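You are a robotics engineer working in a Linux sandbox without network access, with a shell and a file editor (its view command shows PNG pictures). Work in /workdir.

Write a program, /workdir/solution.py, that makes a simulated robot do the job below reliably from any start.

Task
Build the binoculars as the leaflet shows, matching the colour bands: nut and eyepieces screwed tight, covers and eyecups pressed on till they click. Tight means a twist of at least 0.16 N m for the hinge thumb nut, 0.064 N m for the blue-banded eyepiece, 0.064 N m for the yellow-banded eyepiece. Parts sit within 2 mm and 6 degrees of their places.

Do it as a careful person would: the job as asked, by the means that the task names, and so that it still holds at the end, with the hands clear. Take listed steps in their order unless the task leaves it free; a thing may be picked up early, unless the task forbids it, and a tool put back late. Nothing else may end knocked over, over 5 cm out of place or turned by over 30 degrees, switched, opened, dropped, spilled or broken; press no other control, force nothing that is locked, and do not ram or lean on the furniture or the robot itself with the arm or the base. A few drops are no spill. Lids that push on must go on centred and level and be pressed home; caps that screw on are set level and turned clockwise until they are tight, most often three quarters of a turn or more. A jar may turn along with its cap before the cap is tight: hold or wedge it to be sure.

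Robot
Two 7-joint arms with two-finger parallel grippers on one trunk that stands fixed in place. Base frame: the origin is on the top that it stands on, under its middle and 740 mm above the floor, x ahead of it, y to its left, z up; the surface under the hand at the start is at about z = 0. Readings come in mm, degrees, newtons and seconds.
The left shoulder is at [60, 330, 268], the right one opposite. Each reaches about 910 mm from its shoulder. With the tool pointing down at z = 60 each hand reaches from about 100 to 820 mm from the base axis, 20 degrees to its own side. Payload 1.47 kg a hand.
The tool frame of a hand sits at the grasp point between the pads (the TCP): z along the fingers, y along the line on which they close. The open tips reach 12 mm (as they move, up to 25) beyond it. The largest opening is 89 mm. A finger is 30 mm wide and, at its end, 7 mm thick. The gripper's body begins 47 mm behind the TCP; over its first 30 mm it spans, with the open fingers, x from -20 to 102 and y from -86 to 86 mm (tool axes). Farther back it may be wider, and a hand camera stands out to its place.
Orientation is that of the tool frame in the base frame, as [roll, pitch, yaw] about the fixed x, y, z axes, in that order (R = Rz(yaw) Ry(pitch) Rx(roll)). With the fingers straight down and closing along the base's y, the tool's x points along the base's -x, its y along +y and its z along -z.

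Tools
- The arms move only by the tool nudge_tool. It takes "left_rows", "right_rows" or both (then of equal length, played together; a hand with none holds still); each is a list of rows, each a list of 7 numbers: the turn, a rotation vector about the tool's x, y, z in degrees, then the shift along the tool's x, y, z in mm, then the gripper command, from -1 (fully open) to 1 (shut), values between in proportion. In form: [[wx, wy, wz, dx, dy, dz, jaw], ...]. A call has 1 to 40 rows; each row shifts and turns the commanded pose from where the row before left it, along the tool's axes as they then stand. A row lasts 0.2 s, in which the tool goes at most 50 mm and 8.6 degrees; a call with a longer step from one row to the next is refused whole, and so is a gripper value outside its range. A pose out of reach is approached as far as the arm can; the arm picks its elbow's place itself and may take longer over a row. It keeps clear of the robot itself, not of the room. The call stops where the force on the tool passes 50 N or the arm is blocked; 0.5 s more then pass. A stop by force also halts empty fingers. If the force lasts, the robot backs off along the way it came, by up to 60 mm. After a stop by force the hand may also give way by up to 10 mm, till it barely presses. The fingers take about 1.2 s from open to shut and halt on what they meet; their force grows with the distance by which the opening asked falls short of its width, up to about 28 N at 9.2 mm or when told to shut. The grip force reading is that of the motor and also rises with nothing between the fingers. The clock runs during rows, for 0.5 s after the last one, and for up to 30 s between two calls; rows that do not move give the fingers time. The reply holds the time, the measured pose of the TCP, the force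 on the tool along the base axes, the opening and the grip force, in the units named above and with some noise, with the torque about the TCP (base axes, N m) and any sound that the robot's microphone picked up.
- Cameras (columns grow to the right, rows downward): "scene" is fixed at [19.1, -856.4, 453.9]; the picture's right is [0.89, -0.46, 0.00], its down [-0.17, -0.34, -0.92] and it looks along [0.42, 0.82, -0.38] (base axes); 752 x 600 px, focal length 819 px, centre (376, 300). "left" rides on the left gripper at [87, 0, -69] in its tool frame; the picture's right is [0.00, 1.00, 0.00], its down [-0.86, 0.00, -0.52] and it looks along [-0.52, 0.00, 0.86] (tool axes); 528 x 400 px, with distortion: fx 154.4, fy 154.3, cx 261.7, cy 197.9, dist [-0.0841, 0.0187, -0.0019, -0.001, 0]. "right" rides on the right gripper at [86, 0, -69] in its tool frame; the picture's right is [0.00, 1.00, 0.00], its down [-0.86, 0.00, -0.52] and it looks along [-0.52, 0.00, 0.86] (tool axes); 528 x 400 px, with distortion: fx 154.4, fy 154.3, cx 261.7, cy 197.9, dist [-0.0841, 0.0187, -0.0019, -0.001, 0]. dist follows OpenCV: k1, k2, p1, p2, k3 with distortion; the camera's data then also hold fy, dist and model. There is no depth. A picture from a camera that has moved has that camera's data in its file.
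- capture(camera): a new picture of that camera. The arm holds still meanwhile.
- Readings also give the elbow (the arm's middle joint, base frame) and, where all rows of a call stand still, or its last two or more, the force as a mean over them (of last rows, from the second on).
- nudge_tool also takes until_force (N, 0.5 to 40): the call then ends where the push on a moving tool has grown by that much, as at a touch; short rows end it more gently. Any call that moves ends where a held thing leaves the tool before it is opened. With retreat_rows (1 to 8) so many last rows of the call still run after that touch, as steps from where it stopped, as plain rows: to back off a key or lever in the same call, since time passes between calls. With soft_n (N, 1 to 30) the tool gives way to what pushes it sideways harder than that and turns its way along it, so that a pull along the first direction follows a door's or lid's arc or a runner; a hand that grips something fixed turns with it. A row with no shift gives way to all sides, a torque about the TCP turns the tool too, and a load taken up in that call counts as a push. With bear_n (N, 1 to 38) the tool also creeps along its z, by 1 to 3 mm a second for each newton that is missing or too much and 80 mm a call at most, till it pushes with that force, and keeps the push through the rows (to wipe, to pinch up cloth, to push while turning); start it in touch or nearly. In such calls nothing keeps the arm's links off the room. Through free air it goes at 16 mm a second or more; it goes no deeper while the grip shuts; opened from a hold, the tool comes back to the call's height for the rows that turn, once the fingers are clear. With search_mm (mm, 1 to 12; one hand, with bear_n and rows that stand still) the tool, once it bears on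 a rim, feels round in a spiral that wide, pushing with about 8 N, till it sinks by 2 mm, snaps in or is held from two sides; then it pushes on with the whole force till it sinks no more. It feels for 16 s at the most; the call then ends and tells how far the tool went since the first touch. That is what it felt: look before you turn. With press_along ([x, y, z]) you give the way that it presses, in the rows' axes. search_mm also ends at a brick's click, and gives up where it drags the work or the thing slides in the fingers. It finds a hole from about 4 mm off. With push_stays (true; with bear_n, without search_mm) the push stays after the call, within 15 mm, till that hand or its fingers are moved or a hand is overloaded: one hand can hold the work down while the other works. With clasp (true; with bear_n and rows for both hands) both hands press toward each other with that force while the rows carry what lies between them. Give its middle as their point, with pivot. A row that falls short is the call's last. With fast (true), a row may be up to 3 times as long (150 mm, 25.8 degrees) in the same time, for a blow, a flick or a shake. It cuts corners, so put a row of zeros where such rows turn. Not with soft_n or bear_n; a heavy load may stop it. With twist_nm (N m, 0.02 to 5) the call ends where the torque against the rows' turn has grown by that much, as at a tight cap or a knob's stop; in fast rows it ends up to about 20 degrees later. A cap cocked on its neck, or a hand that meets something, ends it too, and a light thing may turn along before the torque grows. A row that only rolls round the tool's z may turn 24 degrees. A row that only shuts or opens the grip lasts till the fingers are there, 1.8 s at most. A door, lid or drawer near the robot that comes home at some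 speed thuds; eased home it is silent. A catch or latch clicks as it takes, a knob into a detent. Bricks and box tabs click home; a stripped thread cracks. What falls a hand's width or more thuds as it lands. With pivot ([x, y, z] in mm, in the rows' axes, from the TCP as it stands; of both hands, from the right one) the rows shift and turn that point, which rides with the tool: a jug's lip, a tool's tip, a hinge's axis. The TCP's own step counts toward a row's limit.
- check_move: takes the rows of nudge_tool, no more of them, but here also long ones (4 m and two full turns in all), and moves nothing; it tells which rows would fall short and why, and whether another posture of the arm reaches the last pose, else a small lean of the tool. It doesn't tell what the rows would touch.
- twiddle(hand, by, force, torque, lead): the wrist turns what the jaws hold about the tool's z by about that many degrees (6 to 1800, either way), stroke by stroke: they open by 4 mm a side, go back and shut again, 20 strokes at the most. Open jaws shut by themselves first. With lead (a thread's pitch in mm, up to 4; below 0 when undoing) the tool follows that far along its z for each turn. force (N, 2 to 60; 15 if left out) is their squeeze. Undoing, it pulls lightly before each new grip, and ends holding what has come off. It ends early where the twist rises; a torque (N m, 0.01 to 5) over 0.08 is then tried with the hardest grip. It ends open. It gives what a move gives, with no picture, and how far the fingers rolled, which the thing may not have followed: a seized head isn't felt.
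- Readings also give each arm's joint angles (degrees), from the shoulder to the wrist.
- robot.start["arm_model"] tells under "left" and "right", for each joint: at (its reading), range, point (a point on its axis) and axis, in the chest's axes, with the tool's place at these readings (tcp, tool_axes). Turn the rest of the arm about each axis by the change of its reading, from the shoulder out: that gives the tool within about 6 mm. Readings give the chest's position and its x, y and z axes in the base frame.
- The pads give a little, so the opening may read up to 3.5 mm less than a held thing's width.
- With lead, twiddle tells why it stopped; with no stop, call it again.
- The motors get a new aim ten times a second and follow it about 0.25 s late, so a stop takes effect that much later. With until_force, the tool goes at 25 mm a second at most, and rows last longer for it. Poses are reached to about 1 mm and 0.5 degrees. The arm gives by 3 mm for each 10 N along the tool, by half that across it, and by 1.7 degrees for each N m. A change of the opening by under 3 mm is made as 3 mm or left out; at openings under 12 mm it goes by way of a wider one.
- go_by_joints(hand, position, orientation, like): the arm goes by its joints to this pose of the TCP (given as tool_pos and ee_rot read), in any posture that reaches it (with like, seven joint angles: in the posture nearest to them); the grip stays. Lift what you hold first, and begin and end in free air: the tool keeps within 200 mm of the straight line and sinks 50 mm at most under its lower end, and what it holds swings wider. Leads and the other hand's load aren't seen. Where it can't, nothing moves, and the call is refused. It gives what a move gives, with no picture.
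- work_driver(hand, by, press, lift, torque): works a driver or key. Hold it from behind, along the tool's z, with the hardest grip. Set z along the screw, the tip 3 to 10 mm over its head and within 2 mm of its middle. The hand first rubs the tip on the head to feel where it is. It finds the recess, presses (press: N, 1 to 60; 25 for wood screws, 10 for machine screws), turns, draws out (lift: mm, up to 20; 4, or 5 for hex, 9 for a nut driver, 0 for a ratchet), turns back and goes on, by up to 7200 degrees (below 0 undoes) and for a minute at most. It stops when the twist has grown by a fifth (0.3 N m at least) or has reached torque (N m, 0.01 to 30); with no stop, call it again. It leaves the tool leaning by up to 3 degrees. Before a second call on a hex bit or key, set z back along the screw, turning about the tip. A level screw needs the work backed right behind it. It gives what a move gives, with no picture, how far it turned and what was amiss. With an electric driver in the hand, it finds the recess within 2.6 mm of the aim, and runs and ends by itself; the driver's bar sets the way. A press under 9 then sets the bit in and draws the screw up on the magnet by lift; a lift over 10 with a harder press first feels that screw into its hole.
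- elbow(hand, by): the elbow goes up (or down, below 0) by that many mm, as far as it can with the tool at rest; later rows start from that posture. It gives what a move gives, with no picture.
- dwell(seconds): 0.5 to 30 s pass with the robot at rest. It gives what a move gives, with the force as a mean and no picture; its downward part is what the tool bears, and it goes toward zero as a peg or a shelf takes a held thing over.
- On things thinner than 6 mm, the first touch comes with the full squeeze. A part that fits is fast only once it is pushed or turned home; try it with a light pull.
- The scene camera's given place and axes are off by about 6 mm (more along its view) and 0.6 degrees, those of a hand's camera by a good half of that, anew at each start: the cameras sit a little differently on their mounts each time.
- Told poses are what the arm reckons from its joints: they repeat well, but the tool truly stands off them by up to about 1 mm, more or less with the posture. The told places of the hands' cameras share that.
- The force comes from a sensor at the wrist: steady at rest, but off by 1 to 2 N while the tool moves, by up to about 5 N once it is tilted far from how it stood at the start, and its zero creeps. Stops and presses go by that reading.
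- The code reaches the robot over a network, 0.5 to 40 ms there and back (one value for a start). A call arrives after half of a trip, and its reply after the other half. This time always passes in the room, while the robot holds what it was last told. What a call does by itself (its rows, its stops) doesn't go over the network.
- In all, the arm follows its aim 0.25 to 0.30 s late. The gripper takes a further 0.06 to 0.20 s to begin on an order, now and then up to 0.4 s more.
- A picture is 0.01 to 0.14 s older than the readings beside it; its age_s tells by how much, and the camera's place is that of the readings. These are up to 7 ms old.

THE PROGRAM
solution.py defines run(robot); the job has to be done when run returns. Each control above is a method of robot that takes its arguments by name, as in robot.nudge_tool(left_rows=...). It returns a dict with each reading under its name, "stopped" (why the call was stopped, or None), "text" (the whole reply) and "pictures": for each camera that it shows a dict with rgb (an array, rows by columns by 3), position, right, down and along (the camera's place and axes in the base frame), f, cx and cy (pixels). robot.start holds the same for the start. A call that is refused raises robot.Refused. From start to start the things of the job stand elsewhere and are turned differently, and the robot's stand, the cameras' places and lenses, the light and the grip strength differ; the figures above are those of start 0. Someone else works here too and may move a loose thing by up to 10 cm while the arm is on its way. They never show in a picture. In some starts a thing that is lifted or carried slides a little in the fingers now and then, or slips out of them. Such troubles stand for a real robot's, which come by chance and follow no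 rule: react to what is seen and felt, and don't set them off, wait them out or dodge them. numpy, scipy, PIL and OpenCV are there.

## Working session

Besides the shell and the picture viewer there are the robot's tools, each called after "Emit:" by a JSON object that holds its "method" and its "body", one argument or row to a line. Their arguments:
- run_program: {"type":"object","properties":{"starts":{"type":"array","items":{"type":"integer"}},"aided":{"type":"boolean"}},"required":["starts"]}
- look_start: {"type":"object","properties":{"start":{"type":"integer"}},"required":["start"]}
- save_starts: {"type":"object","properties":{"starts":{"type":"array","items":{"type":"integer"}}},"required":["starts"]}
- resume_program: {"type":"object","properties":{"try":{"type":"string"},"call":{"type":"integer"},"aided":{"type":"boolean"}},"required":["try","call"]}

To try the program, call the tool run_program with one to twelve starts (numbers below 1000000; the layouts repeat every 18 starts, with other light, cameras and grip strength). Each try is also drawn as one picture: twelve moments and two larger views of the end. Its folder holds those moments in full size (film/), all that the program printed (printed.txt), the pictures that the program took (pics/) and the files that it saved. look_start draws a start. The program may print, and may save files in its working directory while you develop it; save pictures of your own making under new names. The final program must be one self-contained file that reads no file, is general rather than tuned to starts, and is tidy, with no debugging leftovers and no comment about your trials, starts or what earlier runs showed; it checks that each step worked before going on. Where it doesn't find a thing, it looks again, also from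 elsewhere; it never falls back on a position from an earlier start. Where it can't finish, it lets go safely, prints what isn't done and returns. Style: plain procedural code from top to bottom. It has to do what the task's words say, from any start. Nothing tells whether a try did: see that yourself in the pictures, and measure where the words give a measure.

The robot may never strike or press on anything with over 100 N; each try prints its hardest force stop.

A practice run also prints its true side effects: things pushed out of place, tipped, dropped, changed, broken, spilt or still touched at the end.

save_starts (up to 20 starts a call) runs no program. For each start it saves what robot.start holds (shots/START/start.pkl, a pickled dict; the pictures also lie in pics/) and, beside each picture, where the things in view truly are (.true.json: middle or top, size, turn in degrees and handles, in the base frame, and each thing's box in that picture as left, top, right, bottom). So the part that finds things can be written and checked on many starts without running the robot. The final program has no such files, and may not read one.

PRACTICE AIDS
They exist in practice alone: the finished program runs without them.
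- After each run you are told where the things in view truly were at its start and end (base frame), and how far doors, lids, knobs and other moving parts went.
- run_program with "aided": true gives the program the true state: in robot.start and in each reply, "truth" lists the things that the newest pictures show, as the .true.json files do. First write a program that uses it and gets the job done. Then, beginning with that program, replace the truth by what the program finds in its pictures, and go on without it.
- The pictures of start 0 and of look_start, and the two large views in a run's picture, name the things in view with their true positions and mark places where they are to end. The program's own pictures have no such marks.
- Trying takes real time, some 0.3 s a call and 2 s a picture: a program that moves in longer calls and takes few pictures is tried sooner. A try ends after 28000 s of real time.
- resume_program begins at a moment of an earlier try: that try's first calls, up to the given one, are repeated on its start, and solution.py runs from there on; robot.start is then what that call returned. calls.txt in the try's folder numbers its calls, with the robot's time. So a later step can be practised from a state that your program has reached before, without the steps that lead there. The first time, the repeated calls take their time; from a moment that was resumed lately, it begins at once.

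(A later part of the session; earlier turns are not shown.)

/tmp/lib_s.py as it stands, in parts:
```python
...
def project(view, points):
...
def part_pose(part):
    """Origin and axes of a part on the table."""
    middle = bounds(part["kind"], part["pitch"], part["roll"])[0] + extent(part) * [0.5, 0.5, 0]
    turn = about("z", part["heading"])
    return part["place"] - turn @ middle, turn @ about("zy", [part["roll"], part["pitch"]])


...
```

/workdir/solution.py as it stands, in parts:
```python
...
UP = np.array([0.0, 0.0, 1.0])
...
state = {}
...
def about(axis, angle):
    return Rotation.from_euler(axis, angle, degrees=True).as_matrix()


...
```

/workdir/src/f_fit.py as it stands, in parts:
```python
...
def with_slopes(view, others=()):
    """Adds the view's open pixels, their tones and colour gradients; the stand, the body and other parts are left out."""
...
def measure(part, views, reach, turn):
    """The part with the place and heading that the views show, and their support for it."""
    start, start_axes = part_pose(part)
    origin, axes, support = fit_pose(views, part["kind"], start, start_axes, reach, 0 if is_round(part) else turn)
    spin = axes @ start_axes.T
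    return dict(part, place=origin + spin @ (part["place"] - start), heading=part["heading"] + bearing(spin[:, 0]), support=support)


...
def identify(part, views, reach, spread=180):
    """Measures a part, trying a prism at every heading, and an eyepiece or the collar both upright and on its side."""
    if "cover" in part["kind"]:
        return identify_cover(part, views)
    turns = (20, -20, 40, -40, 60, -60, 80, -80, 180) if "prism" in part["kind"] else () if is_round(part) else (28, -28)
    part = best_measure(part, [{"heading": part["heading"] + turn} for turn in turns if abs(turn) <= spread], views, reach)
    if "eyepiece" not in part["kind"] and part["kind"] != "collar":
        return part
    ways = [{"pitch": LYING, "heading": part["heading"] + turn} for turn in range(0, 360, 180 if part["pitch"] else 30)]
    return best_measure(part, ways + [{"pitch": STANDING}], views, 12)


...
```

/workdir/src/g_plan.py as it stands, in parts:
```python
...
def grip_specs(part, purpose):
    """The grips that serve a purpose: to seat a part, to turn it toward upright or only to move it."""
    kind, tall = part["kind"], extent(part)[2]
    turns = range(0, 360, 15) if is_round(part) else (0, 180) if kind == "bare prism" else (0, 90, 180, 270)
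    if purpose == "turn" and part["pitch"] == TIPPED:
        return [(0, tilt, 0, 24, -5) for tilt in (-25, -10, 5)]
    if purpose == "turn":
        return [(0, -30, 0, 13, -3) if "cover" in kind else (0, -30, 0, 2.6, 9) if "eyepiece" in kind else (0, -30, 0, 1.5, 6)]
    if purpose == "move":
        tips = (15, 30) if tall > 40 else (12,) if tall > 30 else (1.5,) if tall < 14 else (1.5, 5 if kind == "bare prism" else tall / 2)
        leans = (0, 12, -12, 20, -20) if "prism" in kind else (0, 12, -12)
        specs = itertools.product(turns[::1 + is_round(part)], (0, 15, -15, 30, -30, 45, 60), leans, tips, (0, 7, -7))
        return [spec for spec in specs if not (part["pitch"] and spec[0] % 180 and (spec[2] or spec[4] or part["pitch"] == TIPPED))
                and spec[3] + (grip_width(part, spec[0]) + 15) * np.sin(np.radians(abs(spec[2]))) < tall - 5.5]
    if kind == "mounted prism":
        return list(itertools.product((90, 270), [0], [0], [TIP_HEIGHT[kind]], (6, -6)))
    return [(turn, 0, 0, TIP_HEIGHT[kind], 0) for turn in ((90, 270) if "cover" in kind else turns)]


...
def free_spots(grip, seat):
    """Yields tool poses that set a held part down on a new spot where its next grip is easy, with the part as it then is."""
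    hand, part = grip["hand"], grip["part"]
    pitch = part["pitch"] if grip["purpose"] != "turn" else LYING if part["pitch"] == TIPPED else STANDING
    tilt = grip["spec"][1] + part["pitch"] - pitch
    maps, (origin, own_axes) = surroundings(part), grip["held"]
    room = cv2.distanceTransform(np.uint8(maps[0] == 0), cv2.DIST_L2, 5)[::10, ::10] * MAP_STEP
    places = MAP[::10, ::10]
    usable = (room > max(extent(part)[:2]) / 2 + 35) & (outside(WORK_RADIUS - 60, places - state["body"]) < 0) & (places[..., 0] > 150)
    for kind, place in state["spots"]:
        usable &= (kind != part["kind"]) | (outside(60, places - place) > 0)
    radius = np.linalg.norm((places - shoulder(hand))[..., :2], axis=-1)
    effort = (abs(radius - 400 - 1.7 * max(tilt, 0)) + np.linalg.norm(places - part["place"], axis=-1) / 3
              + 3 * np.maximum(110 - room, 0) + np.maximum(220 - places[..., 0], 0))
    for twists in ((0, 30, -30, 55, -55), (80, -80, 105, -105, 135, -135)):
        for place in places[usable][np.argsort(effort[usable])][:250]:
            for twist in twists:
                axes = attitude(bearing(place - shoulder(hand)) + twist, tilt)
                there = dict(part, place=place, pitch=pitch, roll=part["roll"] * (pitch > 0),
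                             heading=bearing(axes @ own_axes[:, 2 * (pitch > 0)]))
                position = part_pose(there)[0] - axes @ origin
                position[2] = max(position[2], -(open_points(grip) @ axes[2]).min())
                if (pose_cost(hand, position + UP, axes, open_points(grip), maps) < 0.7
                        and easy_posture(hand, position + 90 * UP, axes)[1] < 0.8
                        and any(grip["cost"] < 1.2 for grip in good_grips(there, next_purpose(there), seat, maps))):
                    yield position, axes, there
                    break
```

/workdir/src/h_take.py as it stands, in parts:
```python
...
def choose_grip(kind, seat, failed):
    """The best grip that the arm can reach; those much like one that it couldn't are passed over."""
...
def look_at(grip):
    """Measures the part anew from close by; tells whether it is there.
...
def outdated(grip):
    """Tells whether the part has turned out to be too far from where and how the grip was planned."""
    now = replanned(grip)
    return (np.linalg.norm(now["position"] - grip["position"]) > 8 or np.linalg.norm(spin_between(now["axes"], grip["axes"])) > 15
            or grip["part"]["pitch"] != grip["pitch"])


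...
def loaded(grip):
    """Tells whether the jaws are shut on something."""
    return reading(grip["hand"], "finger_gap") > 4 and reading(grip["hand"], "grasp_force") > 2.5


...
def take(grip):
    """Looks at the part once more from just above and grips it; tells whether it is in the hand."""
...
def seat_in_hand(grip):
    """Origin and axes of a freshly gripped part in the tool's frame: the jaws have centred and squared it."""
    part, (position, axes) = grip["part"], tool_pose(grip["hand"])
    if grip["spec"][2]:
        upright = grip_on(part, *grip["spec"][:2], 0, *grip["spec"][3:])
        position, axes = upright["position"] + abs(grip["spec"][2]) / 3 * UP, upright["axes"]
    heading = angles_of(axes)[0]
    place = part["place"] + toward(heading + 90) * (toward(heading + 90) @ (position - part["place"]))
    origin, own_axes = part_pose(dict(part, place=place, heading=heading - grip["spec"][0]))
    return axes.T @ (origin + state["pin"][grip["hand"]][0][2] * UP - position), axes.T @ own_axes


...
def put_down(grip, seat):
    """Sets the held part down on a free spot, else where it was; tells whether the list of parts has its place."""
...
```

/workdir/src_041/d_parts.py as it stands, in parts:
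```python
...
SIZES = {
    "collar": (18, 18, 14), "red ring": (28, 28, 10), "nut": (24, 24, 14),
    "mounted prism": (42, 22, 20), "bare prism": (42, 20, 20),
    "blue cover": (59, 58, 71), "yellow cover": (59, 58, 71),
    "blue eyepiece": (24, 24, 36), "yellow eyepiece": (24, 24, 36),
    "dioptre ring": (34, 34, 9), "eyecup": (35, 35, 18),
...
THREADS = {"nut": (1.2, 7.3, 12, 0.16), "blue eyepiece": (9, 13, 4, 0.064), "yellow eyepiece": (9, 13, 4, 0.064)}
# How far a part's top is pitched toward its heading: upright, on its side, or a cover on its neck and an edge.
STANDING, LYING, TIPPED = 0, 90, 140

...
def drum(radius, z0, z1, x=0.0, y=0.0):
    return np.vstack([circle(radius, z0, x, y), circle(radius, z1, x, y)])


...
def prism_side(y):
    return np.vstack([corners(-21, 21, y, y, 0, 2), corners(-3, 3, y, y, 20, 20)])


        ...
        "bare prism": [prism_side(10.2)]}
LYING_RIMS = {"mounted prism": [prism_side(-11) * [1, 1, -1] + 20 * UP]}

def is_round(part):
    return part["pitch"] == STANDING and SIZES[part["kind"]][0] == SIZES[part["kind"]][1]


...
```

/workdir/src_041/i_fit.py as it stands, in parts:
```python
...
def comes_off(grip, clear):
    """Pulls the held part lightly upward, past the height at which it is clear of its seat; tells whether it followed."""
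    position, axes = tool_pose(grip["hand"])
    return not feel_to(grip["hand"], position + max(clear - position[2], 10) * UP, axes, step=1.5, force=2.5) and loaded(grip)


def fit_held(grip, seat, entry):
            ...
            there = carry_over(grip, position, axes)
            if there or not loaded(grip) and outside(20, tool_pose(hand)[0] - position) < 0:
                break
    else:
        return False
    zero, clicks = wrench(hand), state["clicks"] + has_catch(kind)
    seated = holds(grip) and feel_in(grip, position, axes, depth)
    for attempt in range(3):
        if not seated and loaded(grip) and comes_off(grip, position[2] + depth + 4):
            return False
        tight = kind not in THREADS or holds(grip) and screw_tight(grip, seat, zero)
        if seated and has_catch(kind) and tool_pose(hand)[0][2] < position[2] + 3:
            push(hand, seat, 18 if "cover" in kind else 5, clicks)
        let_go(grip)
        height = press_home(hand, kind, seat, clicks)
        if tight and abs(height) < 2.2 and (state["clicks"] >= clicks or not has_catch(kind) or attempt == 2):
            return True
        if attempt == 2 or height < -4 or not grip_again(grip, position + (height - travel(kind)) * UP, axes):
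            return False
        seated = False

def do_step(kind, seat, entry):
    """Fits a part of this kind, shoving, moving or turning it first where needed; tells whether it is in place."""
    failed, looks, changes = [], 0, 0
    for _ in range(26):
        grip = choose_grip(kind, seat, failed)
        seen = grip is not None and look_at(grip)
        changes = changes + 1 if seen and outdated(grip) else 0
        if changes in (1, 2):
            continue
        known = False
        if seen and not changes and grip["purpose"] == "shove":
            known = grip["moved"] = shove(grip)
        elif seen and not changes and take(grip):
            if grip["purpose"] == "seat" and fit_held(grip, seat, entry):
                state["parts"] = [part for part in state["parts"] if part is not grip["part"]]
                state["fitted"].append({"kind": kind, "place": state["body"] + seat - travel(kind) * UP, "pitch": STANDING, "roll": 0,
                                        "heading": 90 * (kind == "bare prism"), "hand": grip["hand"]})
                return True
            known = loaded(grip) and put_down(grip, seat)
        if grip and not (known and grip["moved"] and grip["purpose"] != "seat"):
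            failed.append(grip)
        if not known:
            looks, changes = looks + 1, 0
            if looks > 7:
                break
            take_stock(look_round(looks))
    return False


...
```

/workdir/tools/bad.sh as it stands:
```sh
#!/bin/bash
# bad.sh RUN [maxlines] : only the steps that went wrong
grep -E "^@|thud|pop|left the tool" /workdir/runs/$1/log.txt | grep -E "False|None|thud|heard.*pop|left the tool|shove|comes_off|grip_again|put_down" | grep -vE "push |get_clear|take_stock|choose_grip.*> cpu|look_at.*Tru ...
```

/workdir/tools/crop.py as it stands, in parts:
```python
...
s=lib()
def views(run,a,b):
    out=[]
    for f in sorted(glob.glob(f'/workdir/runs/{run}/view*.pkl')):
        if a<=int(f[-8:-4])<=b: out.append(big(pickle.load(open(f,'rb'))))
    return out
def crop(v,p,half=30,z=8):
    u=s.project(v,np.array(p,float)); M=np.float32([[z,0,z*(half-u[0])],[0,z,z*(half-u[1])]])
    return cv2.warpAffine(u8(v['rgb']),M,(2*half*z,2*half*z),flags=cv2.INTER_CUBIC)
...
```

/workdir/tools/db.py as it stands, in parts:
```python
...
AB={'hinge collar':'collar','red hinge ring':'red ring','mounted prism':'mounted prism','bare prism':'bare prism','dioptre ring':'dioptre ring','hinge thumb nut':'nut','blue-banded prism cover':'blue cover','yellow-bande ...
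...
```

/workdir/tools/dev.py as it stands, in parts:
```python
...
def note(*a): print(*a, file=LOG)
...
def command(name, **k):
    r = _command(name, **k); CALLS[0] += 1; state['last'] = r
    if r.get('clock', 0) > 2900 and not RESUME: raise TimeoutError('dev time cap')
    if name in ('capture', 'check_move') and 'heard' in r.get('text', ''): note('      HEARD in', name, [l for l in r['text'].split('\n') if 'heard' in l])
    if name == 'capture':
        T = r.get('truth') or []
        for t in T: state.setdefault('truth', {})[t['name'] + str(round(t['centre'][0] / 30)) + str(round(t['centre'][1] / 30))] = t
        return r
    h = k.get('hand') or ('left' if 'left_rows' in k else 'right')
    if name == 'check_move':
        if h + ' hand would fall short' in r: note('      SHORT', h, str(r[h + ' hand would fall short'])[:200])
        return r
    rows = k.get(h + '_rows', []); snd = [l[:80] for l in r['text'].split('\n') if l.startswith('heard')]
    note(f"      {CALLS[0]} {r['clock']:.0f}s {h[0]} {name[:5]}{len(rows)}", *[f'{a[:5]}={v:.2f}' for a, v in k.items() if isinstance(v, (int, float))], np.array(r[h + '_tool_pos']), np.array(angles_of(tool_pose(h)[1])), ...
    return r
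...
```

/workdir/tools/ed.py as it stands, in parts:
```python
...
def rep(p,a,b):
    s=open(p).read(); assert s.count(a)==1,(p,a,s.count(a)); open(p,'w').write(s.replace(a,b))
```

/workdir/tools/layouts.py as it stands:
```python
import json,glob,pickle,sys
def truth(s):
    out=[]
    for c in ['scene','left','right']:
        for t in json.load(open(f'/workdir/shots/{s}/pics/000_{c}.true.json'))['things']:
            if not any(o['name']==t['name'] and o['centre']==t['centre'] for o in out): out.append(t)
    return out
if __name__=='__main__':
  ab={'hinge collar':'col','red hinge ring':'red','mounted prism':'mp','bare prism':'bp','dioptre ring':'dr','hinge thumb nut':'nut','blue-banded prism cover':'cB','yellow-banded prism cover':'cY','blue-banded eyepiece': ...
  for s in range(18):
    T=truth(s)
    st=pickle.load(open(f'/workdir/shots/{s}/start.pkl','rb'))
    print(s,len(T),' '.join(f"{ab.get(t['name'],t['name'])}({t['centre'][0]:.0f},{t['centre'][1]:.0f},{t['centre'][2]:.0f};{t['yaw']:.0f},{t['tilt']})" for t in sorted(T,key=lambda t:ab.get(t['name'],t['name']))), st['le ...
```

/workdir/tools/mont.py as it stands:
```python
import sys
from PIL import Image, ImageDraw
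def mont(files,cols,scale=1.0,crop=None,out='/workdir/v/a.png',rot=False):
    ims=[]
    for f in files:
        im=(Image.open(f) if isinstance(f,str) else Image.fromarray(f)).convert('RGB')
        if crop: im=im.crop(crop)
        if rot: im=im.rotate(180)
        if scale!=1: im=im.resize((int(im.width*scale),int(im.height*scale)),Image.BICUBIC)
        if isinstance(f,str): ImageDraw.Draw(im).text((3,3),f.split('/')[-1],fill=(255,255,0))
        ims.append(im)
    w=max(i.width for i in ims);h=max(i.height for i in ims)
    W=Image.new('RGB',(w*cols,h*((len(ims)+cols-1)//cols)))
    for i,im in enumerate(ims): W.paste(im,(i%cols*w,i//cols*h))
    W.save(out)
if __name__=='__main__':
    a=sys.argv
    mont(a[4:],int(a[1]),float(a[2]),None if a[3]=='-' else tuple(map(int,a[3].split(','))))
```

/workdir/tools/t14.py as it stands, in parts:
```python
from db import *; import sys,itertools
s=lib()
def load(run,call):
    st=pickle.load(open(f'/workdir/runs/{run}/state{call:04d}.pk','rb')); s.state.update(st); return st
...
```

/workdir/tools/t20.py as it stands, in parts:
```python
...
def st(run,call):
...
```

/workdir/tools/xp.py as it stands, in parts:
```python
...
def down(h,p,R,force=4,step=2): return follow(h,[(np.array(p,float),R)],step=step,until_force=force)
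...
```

```bash
cd /workdir; cat > tools/drops2.py <<'EOF'
import sys,glob,re,pickle,numpy as np
sys.path.insert(0,'/workdir/tools')
from db import AB
n=0
for d in sorted(sum([glob.glob(f'/workdir/runs/{a}_*') for a in sys.argv[1:]],[])):
    L=open(d+'/log.txt').read().split('\n'); n+=1; kind=None; held=False
    for l in L:
        m=re.match(r'@\d+ \d+s take <\w+ (\w+) (.*?) \[.*-> True',l)
        if m: kind=m[2]; purpose=m[1]; held=True
        if re.match(r'@\d+ \d+s (push|touch_top|put_down|fit_held|press_home)',l) or 'truth let_go' in l: held=False
        if 'left the tool' in l and held:
            c=int(l.split()[0]); pos=re.search(r'\[([^]]*)\]',l)[1].split(); held=False; pos=np.array(pos,float); best=None
            for f in sorted(glob.glob(d+'/view*.pkl')):
                if c+3<int(f[-8:-4])<c+45:
                    for t in pickle.load(open(f,'rb'))['truth'] or []:
                        e=np.linalg.norm(np.array(t['centre'][:2])-pos[:2])
                        if AB.get(t['name'])==kind and (best is None or e<best[0]): best=(round(e),t['centre'][2],t['tilt'])
            print(d[-12:],c,purpose,kind,'z',pos[2],'dist,z,tilt',best)
print(n,'runs')
EOF
python3 tools/drops2.py 036 037 039 042 044
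```

```text
036_start312 359 turn blue cover z 114.4 dist,z,tilt (64, 30.0, 139)
037_start329 90 seat red ring z 88.3 dist,z,tilt (71, 5.0, 0)
037_start329 853 move mounted prism z 95.5 dist,z,tilt (71, 10.0, 0)
037_start329 960 seat mounted prism z 96.7 dist,z,tilt (48, 10.0, 0)
037_start329 1212 move mounted prism z 75.9 dist,z,tilt (1, 10.0, 0)
039_start326 398 move bare prism z 49.7 dist,z,tilt (6, 10.0, 0)
039_start327 923 move dioptre ring z 90.8 dist,z,tilt (2, 5.0, 0)
039_start349 269 seat mounted prism z 109.1 dist,z,tilt (8, 11.0, 90)
039_start357 74 seat collar z 91.3 dist,z,tilt (33, 9.0, 90)
042_start380 601 turn yellow cover z 110.8 dist,z,tilt (12, 29.0, 90)
042_start386 840 turn yellow cover z 113.4 dist,z,tilt (48, 30.0, 137)
044_start391 786 move eyecup z 72.0 dist,z,tilt (36, 9.0, 180)
044_start394 83 move collar z 96.7 dist,z,tilt (29, 9.0, 90)
044_start411 236 move mounted prism z 100.9 dist,z,tilt (9, 10.0, 0)
044_start411 482 move bare prism z 195.9 dist,z,tilt (90, 18.0, 27)
60 runs
```

```bash
cd /workdir/tools; cat crop.py; cat > t26.py <<'EOF'
from t20 import *
import cv2
tiles=[]
for run in ('044_start391','044_start394','042_start383'):
    V=[v for v in views(run,700,1500) if v['tag']=='look_at' and v['grip']['part']['kind']=='eyecup'][:6]
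    for v in V:
        c=s.project(v,v['grip']['part']['place']+[0,0,12]).round().astype(int)
        t=v['rgb'][c[1]-26:c[1]+26,c[0]-26:c[0]+26]; tiles.append(cv2.resize(np.uint8(255*(t/255)**0.6),(156,156),interpolation=cv2.INTER_CUBIC)); print(run,v['call'],end='; ')
tiles+=[tiles[0]*0]*(-len(tiles)%5)
cv2.imwrite('/workdir/v/a.png',np.vstack([np.hstack(tiles[i:i+5]) for i in range(0,len(tiles),5)])[...,::-1])
EOF
python3 t26.py
```

```text
from db import *; import sys,cv2
s=lib()
def views(run,a,b):
    out=[]
    for f in sorted(glob.glob(f'/workdir/runs/{run}/view*.pkl')):
        if a<=int(f[-8:-4])<=b: out.append(big(pickle.load(open(f,'rb'))))
    return out
def crop(v,p,half=30,z=8):
    u=s.project(v,np.array(p,float)); M=np.float32([[z,0,z*(half-u[0])],[0,z,z*(half-u[1])]])
    return cv2.warpAffine(u8(v['rgb']),M,(2*half*z,2*half*z),flags=cv2.INTER_CUBIC)
if __name__=='__main__':
    ims=[]
    for run,a,b,p in (('039_start349',272,305,(289,10,11)),('039_start357',77,110,(280,197,9))):
        V=views(run,a,b)
        V=sorted(V,key=lambda v:np.linalg.norm(v['eye'][:2]-p[:2]))[:4]
        for v in V:
            print(run,v['call'],v['eye'].round(),[ (t['name'],t['centre'],t['yaw'],t['tilt'],t.get('size')) for t in v['truth'] if np.linalg.norm(np.array(t['centre'])-p)<25])
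            ims.append(crop(v,p,22,6))
    mont(ims,4)
044_start391 722; 044_start391 775; 044_start391 831; 044_start391 926; 044_start391 1052; 044_start391 1147; 044_start394 887; 044_start394 931; 042_start383 769; 042_start383 821; 
```

View /workdir/v/a.png

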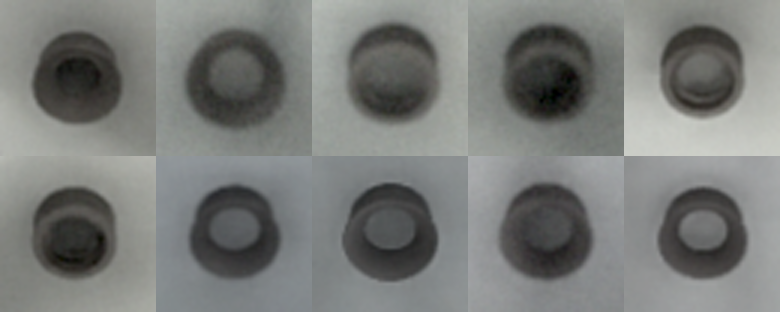

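```bash
cd /workdir; cp -r src src_044; cat > /tmp/p4.py <<'EOF'
import sys; sys.path.insert(0,'/workdir/tools')
from ed import *
d='/workdir/src/d_parts.py'; g='/workdir/src/g_plan.py'; h='/workdir/src/h_take.py'; i='/workdir/src/i_fit.py'
rep(d,'''upright, on its side, or a cover on its neck and an edge.
STANDING, LYING, TIPPED = 0, 90, 140''','''upright, on its side, a cover on its neck and an edge, upside down.
STANDING, LYING, TIPPED, INVERTED = 0, 90, 140, 180''')
rep(d,'return part["pitch"] == STANDING and SIZES','return part["pitch"] in (STANDING, INVERTED) and SIZES')
rep(d,'LYING_RIMS = {"mounted prism": [prism_side(-11) * [1, 1, -1] + 20 * UP]}','LYING_RIMS = {"mounted prism": [prism_side(-11) * [1, 1, -1] + 20 * UP], "nut": [drum(11.8, 0, 12)]}')
rep(g,'''        return [(0, -30, 0, 13, -3) if "cover" in kind else (0, -30, 0, 2.6, 9) if "eyepiece" in kind else (0, -30, 0, 1.5, 6)]
''','''        tips, offset = (13, -3) if "cover" in kind else (2.6, 9) if "eyepiece" in kind else (1.5, 6)
        return [(turn, -30, 0, tips, offset) for turn in (turns if is_round(part) else [0])]
''')
rep(g,'LYING if part["pitch"] == TIPPED else STANDING','LYING if part["pitch"] > LYING else STANDING')
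rep(h,'heading=heading - grip["spec"][0]))','heading=heading - grip["spec"][0] * (not is_round(part))))')
rep(i,'''        if not seated and loaded(grip) and comes_off(grip, position[2] + depth + 4):
            return False
''','''        if not seated and loaded(grip) and comes_off(grip, position[2] + depth + 4):
            grip["came_off"] = True
            return False
''')
rep(i,'''def do_step(kind, seat, entry):''','''def suspect_upside_down(grip, failed):
    """Takes a held part that goes on only one way up to be upside down each second time that it has come off again."""
    part, (origin, axes) = grip["part"], grip["held"]
    one_way = part["kind"] in THREADS or part["kind"] == "eyecup"
    if one_way and "came_off" in grip and sum("came_off" in old for old in failed) % 2:
        grip["held"] = origin + SIZES[part["kind"]][2] * axes[:, 2], axes @ about("y", INVERTED)
        part["pitch"] = INVERTED


def do_step(kind, seat, entry):''')
rep(i,'''            known = loaded(grip) and put_down(grip, seat)
''','''            suspect_upside_down(grip, failed)
            known = loaded(grip) and put_down(grip, seat)
''')
EOF
python3 /tmp/p4.py; cat > tools/x_flip.py <<'EOF'

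# sabotage: the program is told that a part is upside down, turns it over, and must then find out by itself
_do = do_step
def do_step(kind, seat, entry):
    if kind in FLIP and not (kind == 'eyecup' and seat[1] > 0):
        for k in range(8):
            P = [p for p in state['parts'] if p['kind'] == kind]; p = P[0]
            if not p.get('told') and p['pitch'] == 0: p.update(pitch=180, told=True)
            elif p['pitch'] == 0: break
            grip = choose_grip(kind, seat, [])
            if grip and look_at(grip) and not outdated(grip) and take(grip): put_down(grip, seat)
        note('FLIPPED', kind)
    return _do(kind, seat, entry)
EOF
./mk.sh; sed -i "s/> 2900 and/> 3900 and/" tools/dev.py; ./mk.sh; (echo "FLIP=('nut','eyecup')"; cat tools/x_flip.py) >> solution.py; python3 -m py_compile solution.py
```

```text
1742 solution.py
1742 solution.py
```

Emit:
{"method": "run_program", "body": {
  "starts": [396,397,401],
  "aided": true
}}

```text
start 396: the program ran to its end; ended at 2376 s after 1145 calls; force stops 0; side effects: none; picture: runs/045_start396/film.png
truly, at the start (base frame, mm): hinge collar middle [410.0, 177.0, 7.0], turned 132.0 degrees; red hinge ring middle [388.0, -234.0, 5.0], turned -170.0 degrees; mounted prism middle [215.0, 195.0, 10.0], turned -47.0 degrees; bare prism middle [333.0, 180.0, 10.0], turned -53.0 degrees; dioptre ring middle [255.0, 339.0, 5.0], turned 156.0 degrees; mounted prism middle [393.0, -154.0, 10.0], turned 120.0 degrees; bare prism middle [404.0, -423.0, 10.0], turned -170.0 degrees; dioptre ring middle [410.0, -327.0, 5.0], turned -97.0 degrees; hinge thumb nut middle [112.0, -84.0, 7.0], turned -93.0 degrees; blue-banded prism cover middle [407.0, 16.0, 29.0], turned -116.0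 degrees; blue-banded eyepiece middle [334.0, -171.0, 12.0], turned 135.0 degrees; rubber eyecup middle [108.0, 204.0, 9.0], turned -23.0 degrees; yellow-banded prism cover middle [277.0, -363.0, 29.0], turned 39.0 degrees; yellow-banded eyepiece middle [182.0, -222.0, 12.0], turned -157.0 degrees; rubber eyecup middle [429.0, -89.0, 9.0], turned 156.0 degrees; binocular leaflet middle [610.0, -23.0, 133.0], turned -92.0 degrees
truly, at the end (base frame, mm): red hinge ring middle [317.0, -50.0, 91.0], turned 99.0 degrees; mounted prism middle [215.0, 195.0, 10.0], turned -47.0 degrees; bare prism middle [333.0, 180.0, 10.0], turned -53.0 degrees; dioptre ring middle [255.0, 339.0, 5.0], turned 156.0 degrees; mounted prism middle [393.0, -154.0, 10.0], turned 120.0 degrees; bare prism middle [404.0, -423.0, 10.0], turned -170.0 degrees; dioptre ring middle [410.0, -327.0, 5.0], turned -97.0 degrees; hinge thumb nut middle [366.0, 360.0, 12.0], turned 61.0 degrees; blue-banded prism cover middle [407.0, 16.0, 29.0], turned -116.0 degrees; blue-banded eyepiece middle [334.0, -171.0, 12.0], turned 135.0 degrees; rubber eyecup middle [108.0, 204.0, 9.0], turned -23.0 degrees; yellow-banded prism cover middle [277.0, -363.0, 29.0], turned 39.0 degrees; yellow-banded eyepiece middle [182.0, -222.0, 12.0], turned -157.0 degrees; rubber eyecup middle [429.0, -89.0, 9.0], turned 156.0 degrees; ribbed grip ring middle [355.0, -990.0, 13.0], turned -90.0 degrees
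Not done: nut not fitted, mounted prism not fitted, mounted prism not fitted, bare prism not fitted, bare prism not fitted, blue cover not fitted, yellow cover not fitted, blue eyepiece not fitted, yellow eyepiece not fitted, dioptre ring not fitted, dioptre ring not fitted, eyecup not fitted, eyecup not fitted

start 397: the program ran to its end; ended at 1996 s after 1044 calls; force stops 0; side effects: none; picture: runs/045_start397/film.png
truly, at the start (base frame, mm): hinge collar middle [411.0, 106.0, 7.0], turned -173.0 degrees; red hinge ring middle [243.0, -137.0, 5.0], turned -106.0 degrees; mounted prism middle [230.0, 337.0, 10.0], turned 45.0 degrees; bare prism middle [339.0, 224.0, 10.0], turned 158.0 degrees; dioptre ring middle [451.0, 231.0, 5.0], turned 139.0 degrees; mounted prism middle [169.0, 34.0, 10.0], turned -142.0 degrees; bare prism middle [488.0, -193.0, 10.0], turned -122.0 degrees; dioptre ring middle [182.0, -310.0, 5.0], turned 130.0 degrees; hinge thumb nut middle [297.0, -174.0, 7.0], turned 153.0 degrees; blue-banded prism cover middle [449.0, 393.0, 29.0], turned 72.0 degrees; blue-banded eyepiece middle [232.0, 123.0, 12.0], turned 79.0 degrees; rubber eyecup middle [405.0, -119.0, 9.0], turned -32.0 degrees; yellow-banded prism cover middle [365.0, -356.0, 29.0], turned 43.0 degrees; yellow-banded eyepiece middle [174.0, -132.0, 12.0], turned -62.0 degrees; rubber eyecup middle [397.0, -37.0, 9.0], turned 160.0 degrees; binocular body middle [316.0, 0.0, 57.0], turned -90.0 degrees
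truly, at the end (base frame, mm): hinge collar middle [317.0, 0.0, 79.0], turned -84.0 degrees; red hinge ring middle [316.0, 0.0, 91.0], turned -31.0 degrees; mounted prism middle [230.0, 337.0, 10.0], turned 45.0 degrees; bare prism middle [339.0, 224.0, 10.0], turned 158.0 degrees; dioptre ring middle [451.0, 231.0, 5.0], turned 139.0 degrees; mounted prism middle [170.0, 34.0, 10.0], turned -142.0 degrees; bare prism middle [488.0, -193.0, 10.0], turned -122.0 degrees; hinge thumb nut middle [226.0, 124.0, 12.0], turned -30.0 degrees; blue-banded prism cover middle [449.0, 393.0, 29.0], turned 72.0 degrees; blue-banded eyepiece middle [312.0, 184.0, 12.0], turned -29.0 degrees; rubber eyecup middle [405.0, -119.0, 9.0], turned -32.0 degrees; yellow-banded prism cover middle [365.0, -356.0, 29.0], turned 43.0 degrees; yellow-banded eyepiece middle [174.0, -132.0, 12.0], turned -62.0 degrees; rubber eyecup middle [397.0, -37.0, 9.0], turned 160.0 degrees; ribbed grip ring middle [355.0, -940.0, 13.0], turned -90.0 degrees
Not done: nut not fitted, mounted prism not fitted, mounted prism not fitted, bare prism not fitted, bare prism not fitted, blue cover not fitted, yellow cover not fitted, blue eyepiece not fitted, yellow eyepiece not fitted, dioptre ring not fitted, dioptre ring not fitted, eyecup not fitted, eyecup not fitted

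start 401: the program ran to its end; ended at 1514 s after 711 calls; force stops 0; side effects: none; picture: runs/045_start401/film.png
truly, at the start (base frame, mm): hinge collar middle [463.0, -106.0, 7.0], turned 105.0 degrees; red hinge ring middle [375.0, -472.0, 5.0], turned -104.0 degrees; mounted prism middle [523.0, 179.0, 10.0], turned -175.0 degrees; bare prism middle [461.0, -31.0, 10.0], turned 21.0 degrees; dioptre ring middle [408.0, 86.0, 5.0], turned -161.0 degrees; mounted prism middle [280.0, -288.0, 10.0], turned -170.0 degrees; bare prism middle [218.0, -143.0, 10.0], turned -13.0 degrees; dioptre ring middle [320.0, -418.0, 5.0], turned -72.0 degrees; hinge thumb nut middle [478.0, -191.0, 7.0], turned 28.0 degrees; blue-banded prism cover middle [299.0, 189.0, 29.0], turned -14.0 degrees; blue-banded eyepiece middle [407.0, -160.0, 12.0], turned -32.0 degrees; rubber eyecup middle [225.0, 23.0, 9.0], turned -92.0 degrees; yellow-banded prism cover middle [231.0, -428.0, 29.0], turned -141.0 degrees; yellow-banded eyepiece middle [454.0, 23.0, 12.0], turned 100.0 degrees; rubber eyecup middle [387.0, -363.0, 9.0], turned 30.0 degrees; binocular leaflet middle [616.0, -149.0, 133.0], turned -91.0 degrees
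truly, at the end (base frame, mm): hinge collar middle [316.0, -100.0, 79.0], turned 30.0 degrees; red hinge ring middle [317.0, -100.0, 91.0], turned -15.0 degrees; mounted prism middle [523.0, 179.0, 10.0], turned -175.0 degrees; bare prism middle [461.0, -31.0, 10.0], turned 21.0 degrees; dioptre ring middle [408.0, 86.0, 5.0], turned -161.0 degrees; mounted prism middle [280.0, -288.0, 10.0], turned -170.0 degrees; bare prism middle [218.0, -143.0, 10.0], turned -13.0 degrees; dioptre ring middle [320.0, -418.0, 5.0], turned -72.0 degrees; hinge thumb nut middle [466.0, -521.0, 12.0], turned -145.0 degrees; blue-banded prism cover middle [299.0, 189.0, 29.0], turned -14.0 degrees; blue-banded eyepiece middle [407.0, -160.0, 12.0], turned -32.0 degrees; rubber eyecup middle [225.0, 23.0, 9.0], turned -92.0 degrees; yellow-banded prism cover middle [231.0, -428.0, 29.0], turned -141.0 degrees; yellow-banded eyepiece middle [454.0, 23.0, 12.0], turned 100.0 degrees; rubber eyecup middle [387.0, -363.0, 9.0], turned 30.0 degrees
Not done: nut not fitted, mounted prism not fitted, mounted prism not fitted, bare prism not fitted, bare prism not fitted, blue cover not fitted, yellow cover not fitted, blue eyepiece not fitted, yellow eyepiece not fitted, dioptre ring not fitted, dioptre ring not fitted, eyecup not fitted, eyecup not fitted
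```

```bash
cd /workdir; for r in 396 397 401; do echo == $r; awk '/do_step red ring/{f=1} f' runs/045_start$r/log.txt | grep -E "truth (look_at|let_go|take)|^@.*(put_down|look_at|fit_held|screw)|FLIPPED|looked" | sed -E 's/ in tool.*//; s/ cpu[0-9]+//; s/hinge thumb //; s/ spec.*->/ ->/; s/  +/ /g' | cut -c1-90 | head -16; done
```

```text
== 396
 truth look_at nut [112.0, -84.0, 7.0] -93.0 0
@165 381s look_at <right turn nut [106.8 -94.4] 0 -> True
 looked <nut [106.8 -94.4] 0 fit0.91 sup0.54 p180 r0>
 truth look_at nut [112.0, -84.0, 7.0] -93.0 0
@169 383s look_at <right turn nut [106.1 -94.6] 0 -> True
 looked <nut [106.1 -94.6] 0 fit0.91 sup0.54 p180 r0>
 truth take nut [112.0, -84.0, 7.0] -93.0 0
 truth let_go nut [200.0, 100.0, 29.0] -19.0 90
@184 407s put_down <right turn nut [200. 100.] 72 -> True
 truth look_at nut [199.0, 98.0, 12.0] -31.0 89
@194 429s look_at <right turn nut [200.4 101.3] 58 -> True
 looked <nut [200.4 101.3] 58 fit0.91 sup0.40 p90 r0>
 truth take nut [199.0, 98.0, 12.0] -31.0 89
 truth let_go nut [380.0, 301.0, 13.0] -22.0 177
@209 452s put_down <right turn nut [380. 300.] 33 -> True
FLIPPED nut
== 397
 truth look_at nut [297.0, -174.0, 7.0] 153.0 0
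@124 264s look_at <right turn nut [ 284.2 -174.7] 0 -> True
 looked <nut [ 284.2 -174.7] 0 fit0.85 sup0.55 p180 r0>
 truth look_at nut [297.0, -174.0, 7.0] 153.0 0
@128 267s look_at <right turn nut [ 285.8 -177.9] 0 -> True
 looked <nut [ 285.8 -177.9] 0 fit0.85 sup0.57 p180 r0>
 truth take nut [297.0, -174.0, 7.0] 153.0 0
 truth let_go nut [241.0, 219.0, 30.0] 161.0 90
@143 291s put_down <right turn nut [240. 220.] 72 -> True
 truth look_at nut [239.0, 217.0, 12.0] 144.0 90
@156 330s look_at <right turn nut [239.9 220.6] 54 -> True
 looked <nut [239.9 220.6] 54 fit0.85 sup0.42 p90 r0>
 truth look_at nut [239.0, 217.0, 12.0] 144.0 90
@160 334s look_at <right turn nut [238.9 220.8] 44 -> True
 looked <nut [238.9 220.8] 44 fit0.85 sup0.42 p90 r0>
 truth take nut [239.0, 217.0, 12.0] 144.0 90
== 401
 truth look_at nut [478.0, -191.0, 7.0] 28.0 0
@130 279s look_at <left turn nut [ 488.6 -187.7] 0 -> True
 looked <nut [ 488.6 -187.7] 0 fit0.87 sup0.53 p180 r0>
 truth look_at nut [478.0, -191.0, 7.0] 28.0 0
@137 299s look_at <left turn nut [ 487.7 -187.4] 0 -> True
 looked <nut [ 487.7 -187.4] 0 fit0.87 sup0.52 p180 r0>
 truth take nut [478.0, -191.0, 7.0] 28.0 0
 truth let_go nut [481.0, 300.0, 29.0] -123.0 90
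@152 323s put_down <left turn nut [480. 300.] -34 -> True
 truth look_at nut [480.0, 297.0, 12.0] -117.0 90
@159 335s look_at <left turn nut [482.3 294.4] -20 -> True
 looked <nut [482.3 294.4] -20 fit0.87 sup0.40 p90 r0>
 truth take nut [480.0, 297.0, 12.0] -117.0 90
 truth let_go nut [541.0, 280.0, 14.0] -46.0 179
@174 358s put_down <left turn nut [540. 280.] -36 -> True
FLIPPED nut
```

```bash
cd /workdir; for r in 396 401; do echo == $r; awk '/FLIPPED/{f=1} f' runs/045_start$r/log.txt | grep -E "truth (look_at|let_go)|^@.*(put_down|look_at|fit_held|screw|feel_in|comes_off|touch_top|grip_again|take )|looked" | sed -E 's/ in tool.*//; s/ cpu[0-9]+//; s/hinge thumb //; s/ spec.*->/ ->/; s/  +/ /g; s/<(left|right) (seat|turn|move) nut/\2/; s/@[0-9]+ //; s/\.[0-9]//g' | cut -c1-60 | head -48 | paste -sd'|' | cut -c1-2300; done
```

```text
== 396
474s look_at seat [380 300] 33 -> True| looked <nut [380 300] 33 fit01 sup07>|481s take seat [380 301] 33 -> True|590s feel_in seat [380 301] 33 -> False|592s comes_off seat [380 301] 33 -> True|592s fit_held seat [380 301] 33 -> False| truth let_go nut [462, 319, 7] 77 180|605s put_down seat [460. 320.] -1 -> True| truth look_at nut [462, 319, 7] 77 180|617s look_at seat [461 319] -1 -> True| looked <nut [461 319] -1 fit01 sup07>|624s take seat [461 319] -1 -> True|729s feel_in seat [461 319] -1 -> False|731s comes_off seat [461 319] -1 -> True|731s fit_held seat [461 319] -1 -> False| truth let_go nut [461, 400, 7] 88 180|745s put_down seat [460. 400.] -125 -> True| truth look_at nut [461, 400, 7] 88 180|766s look_at turn [462 417. ] -125 -> True| looked <nut [462 417. ] -125 fit01 sup05 p180 r0>| truth look_at nut [461, 400, 7] 88 180|786s look_at turn [450 394. ] -125 -> True| looked <nut [450 394. ] -125 fit01 sup05 p180 r0>|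 truth look_at nut [461, 400, 7] 88 180|807s look_at turn [462 412] -125 -> True| looked <nut [462 412] -125 fit01 sup09 p180 r0>| truth look_at nut [461, 400, 7] 88 180|919s look_at seat [460 399] 0 -> True| looked <nut [460 399] 0 fit02 sup07>|927s take seat [460. 399] 0 -> True|1033s feel_in seat [460. 399] 0 -> False|1035s comes_off seat [460. 399] 0 -> True|1035s fit_held seat [460. 399] 0 -> False| truth let_go nut [401, 421, 7] 73 180|1049s put_down seat [400. 420.] 15 -> True| truth look_at nut [401, 421, 7] 73 180|1055s look_at seat [401 420] 15 -> True| looked <nut [401 420] 15 fit02 sup05>|1062s take seat [401 420] 15 -> True|1168s feel_in seat [401 420] 15 -> False|1170s comes_off seat [401 420] 15 -> True|1170s fit_held seat [401 420] 15 -> False| truth let_go nut [440, 260, 7] -73 180|1183s put_down seat [440. 260.] 35 -> True| truth look_at nut [440, 260, 7] -73 180|1203s look_at turn [441 271] 35 -> True| looked <nut [441 271] 35 fit02 sup03 p180 r0>| truth look_at nut [440, 260, 7] -73 180
== 401
 truth look_at nut [540, 279, 7] -45 180|371s look_at seat [540 278] -36 -> True| looked <nut [540 278] -36 fit07 sup01>|378s take seat [540 278] -36 -> True|482s feel_in seat [540 278] -36 -> False|484s comes_off seat [540 278] -36 -> True|484s fit_held seat [540 278] -36 -> False| truth let_go nut [441, 359, 7] -155 180|499s put_down seat [440. 360.] 5 -> True| truth look_at nut [441, 359, 7] -155 180|501s look_at seat [439 359. ] 5 -> True| looked <nut [439 359. ] 5 fit07 sup01>|509s take seat [439 358] 5 -> True|614s feel_in seat [439 358] 5 -> False|616s comes_off seat [439 358] 5 -> True|616s fit_held seat [439 358] 5 -> False| truth let_go nut [421, 280, 7] -167 180|630s put_down seat [420. 280.] -26 -> True| truth look_at nut [421, 280, 7] -167 180|650s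 look_at turn [423 292. ] -26 -> True| looked <nut [423 292. ] -26 fit07 sup09 p180 r0>| truth look_at nut [421, 280, 7] -167 180|653s look_at turn [423 290] -26 -> True| looked <nut [423 290] -26 fit07 sup00 p180 r0>|660s take turn [423 290] -26 -> True| truth let_go nut [161, 141, 28] -12 90|679s put_down turn [160. 140.] 78 -> True| truth look_at nut [171, 160, 7] -48 180|696s look_at turn [167 159] 31 -> True| looked <nut [167 159] 31 fit07 sup02 p90 r0>| truth look_at nut [171, 160, 7] -48 180|700s look_at move [170 160] 42 -> True| looked <nut [170 160] 42 fit07 sup00 p90 r0>|707s take move [170. 159] 43 -> True| truth let_go nut [220, 101, 7] 9 180|721s put_down move [220. 100.] 100 -> True| truth look_at nut [220, 101, 7] 9 180|737s look_at turn [221 96] 100 -> True| looked <nut [221 96] 100 fit07 sup00 p90 r0>|745s take turn [221. 97] 101 -> True| truth let_go nut [463, -524, 21] -145 90|763s put_down turn [ 460. -520.] -55 -> True| truth look_at nut [466, -521, 12] -145 90|774s look_at seat [ 466 -513] -55 -> True| looked <nut [ 466 -513] -55 fit07 sup03>| truth look_at nut [466, -521, 12] -145 90|776s look_at seat [ 473 -532] -55 -> True| looked <nut [ 473 -532] -55 fit07 sup07>
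```

```bash
cd /workdir; python3 - <<'EOF'
import sys; sys.path.insert(0,'/workdir/tools')
from ed import *
rep('/workdir/src/f_fit.py','''    start, start_axes = part_pose(part)
''','''    start, start_axes = part_pose(dict(part, pitch=part["pitch"] % INVERTED))
''')
EOF
cd tools; cat > t27.py <<'EOF'
from t20 import *
ims=[]
for run in ('045_start396','045_start397','045_start401'):
    st(run,150); last=None
    for v in views(run,100,1200):
        if v['tag']!='look_at' or v['grip']['part']['kind']!='nut': continue
        t=[t for t in v['truth'] if 'nut' in t['name']]
        if not t or t[0]['centre']==last: continue
        t=t[0]; last=t['centre']; v=s.with_slopes(v); p=dict(v['grip']['part'],place=np.array(t['centre'])*[1,1,0]+[2,1,0],pitch=0,roll=0)
        a=s.measure(p,[v],12,12); b=max([s.measure(dict(p,pitch=90,heading=h),[v],12,12) for h in range(0,360,30)],key=lambda m:m['support'])
        e=lambda m:np.linalg.norm(m['place'][:2]-t['centre'][:2])
        print(run[-3:],v['call'],'tilt',t['tilt'],'stand %.2f e%.0f lying %.2f e%.0f h%.0f yaw%.0f'%(a['support'],e(a),b['support'],e(b),b['heading']%180,t['yaw']%180))
        if t['tilt']>5: ims.append(crop(v,t['centre'],20,4))
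mont(ims[:16],8)
EOF
python3 t27.py | head -24
```

```text
396 165 tilt 0 stand 0.69 e1 lying 0.57 e6 h65 yaw87
396 194 tilt 89 stand 0.45 e8 lying 0.43 e5 h94 yaw149
396 295 tilt 180 stand 0.77 e1 lying 0.62 e1 h159 yaw77
396 375 tilt 180 stand 0.74 e1 lying 0.49 e8 h86 yaw88
396 517 tilt 180 stand 0.75 e1 lying 0.59 e1 h124 yaw73
396 597 tilt 180 stand 0.72 e1 lying 0.56 e5 h81 yaw107
396 624 tilt 180 stand 0.79 e1 lying 0.57 e2 h6 yaw98
396 650 tilt 89 stand 0.54 e1 lying 0.58 e5 h152 yaw87
396 702 tilt 89 stand 0.49 e1 lying 0.57 e2 h138 yaw58
396 752 tilt 89 stand 0.50 e1 lying 0.49 e3 h9 yaw45
396 827 tilt 89 stand 0.55 e2 lying 0.57 e5 h165 yaw97
396 879 tilt 89 stand 0.46 e4 lying 0.47 e1 h148 yaw67
396 959 tilt 89 stand 0.48 e6 lying 0.54 e1 h1 yaw96
396 1020 tilt 89 stand 0.55 e1 lying 0.64 e1 h172 yaw85
396 1076 tilt 89 stand 0.49 e3 lying 0.62 e2 h148 yaw60
396 1141 tilt 89 stand 0.31 e14 lying 0.47 e18 h144 yaw61
397 124 tilt 0 stand 0.61 e1 lying 0.54 e6 h167 yaw153
397 156 tilt 90 stand 0.48 e4 lying 0.44 e5 h74 yaw144
397 261 tilt 180 stand 0.64 e1 lying 0.47 e0 h179 yaw32
397 370 tilt 87 stand 0.47 e2 lying 0.46 e1 h61 yaw154
397 400 tilt 180 stand 0.68 e1 lying 0.50 e1 h55 yaw35
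397 592 tilt 180 stand 0.82 e2 lying 0.58 e4 h42 yaw86
397 651 tilt 180 stand 0.88 e1 lying 0.74 e0 h5 yaw85
397 726 tilt 180 stand 0.74 e1 lying 0.57 e1 h144 yaw86
```

View /workdir/v/a.png

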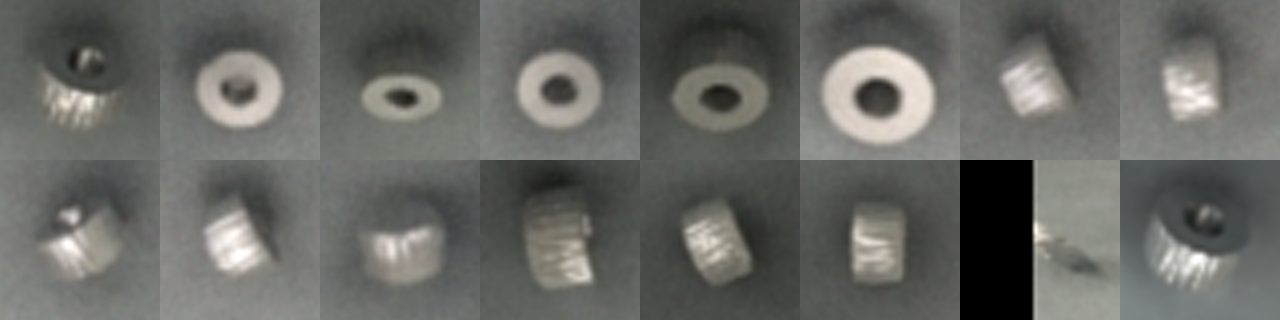

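```bash
cd /workdir; python3 - <<'EOF'
import sys; sys.path.insert(0,'/workdir/tools')
from ed import *
f='/workdir/src/f_fit.py'
rep(f,'''    if "eyepiece" not in part["kind"] and part["kind"] != "collar":
''','''    if part["kind"] in ("nut", "eyecup") and part["pitch"] == LYING:
        fallen = measure(dict(part, pitch=STANDING), views, reach, 0)
        return fallen if fallen["support"] > part["support"] + 0.06 else part
    if "eyepiece" not in part["kind"] and part["kind"] != "collar":
''')
rep(f,'''"""Measures a part, trying a prism at every heading, and an eyepiece or the collar both upright and on its side."""''','''"""Measures a part, trying a prism at every heading, and what may have toppled both upright and on its side."""''')
EOF
./mk.sh; (echo "FLIP=('nut','eyecup')"; cat tools/x_flip.py) >> solution.py; python3 -m py_compile solution.py
```

```text
1745 solution.py
```

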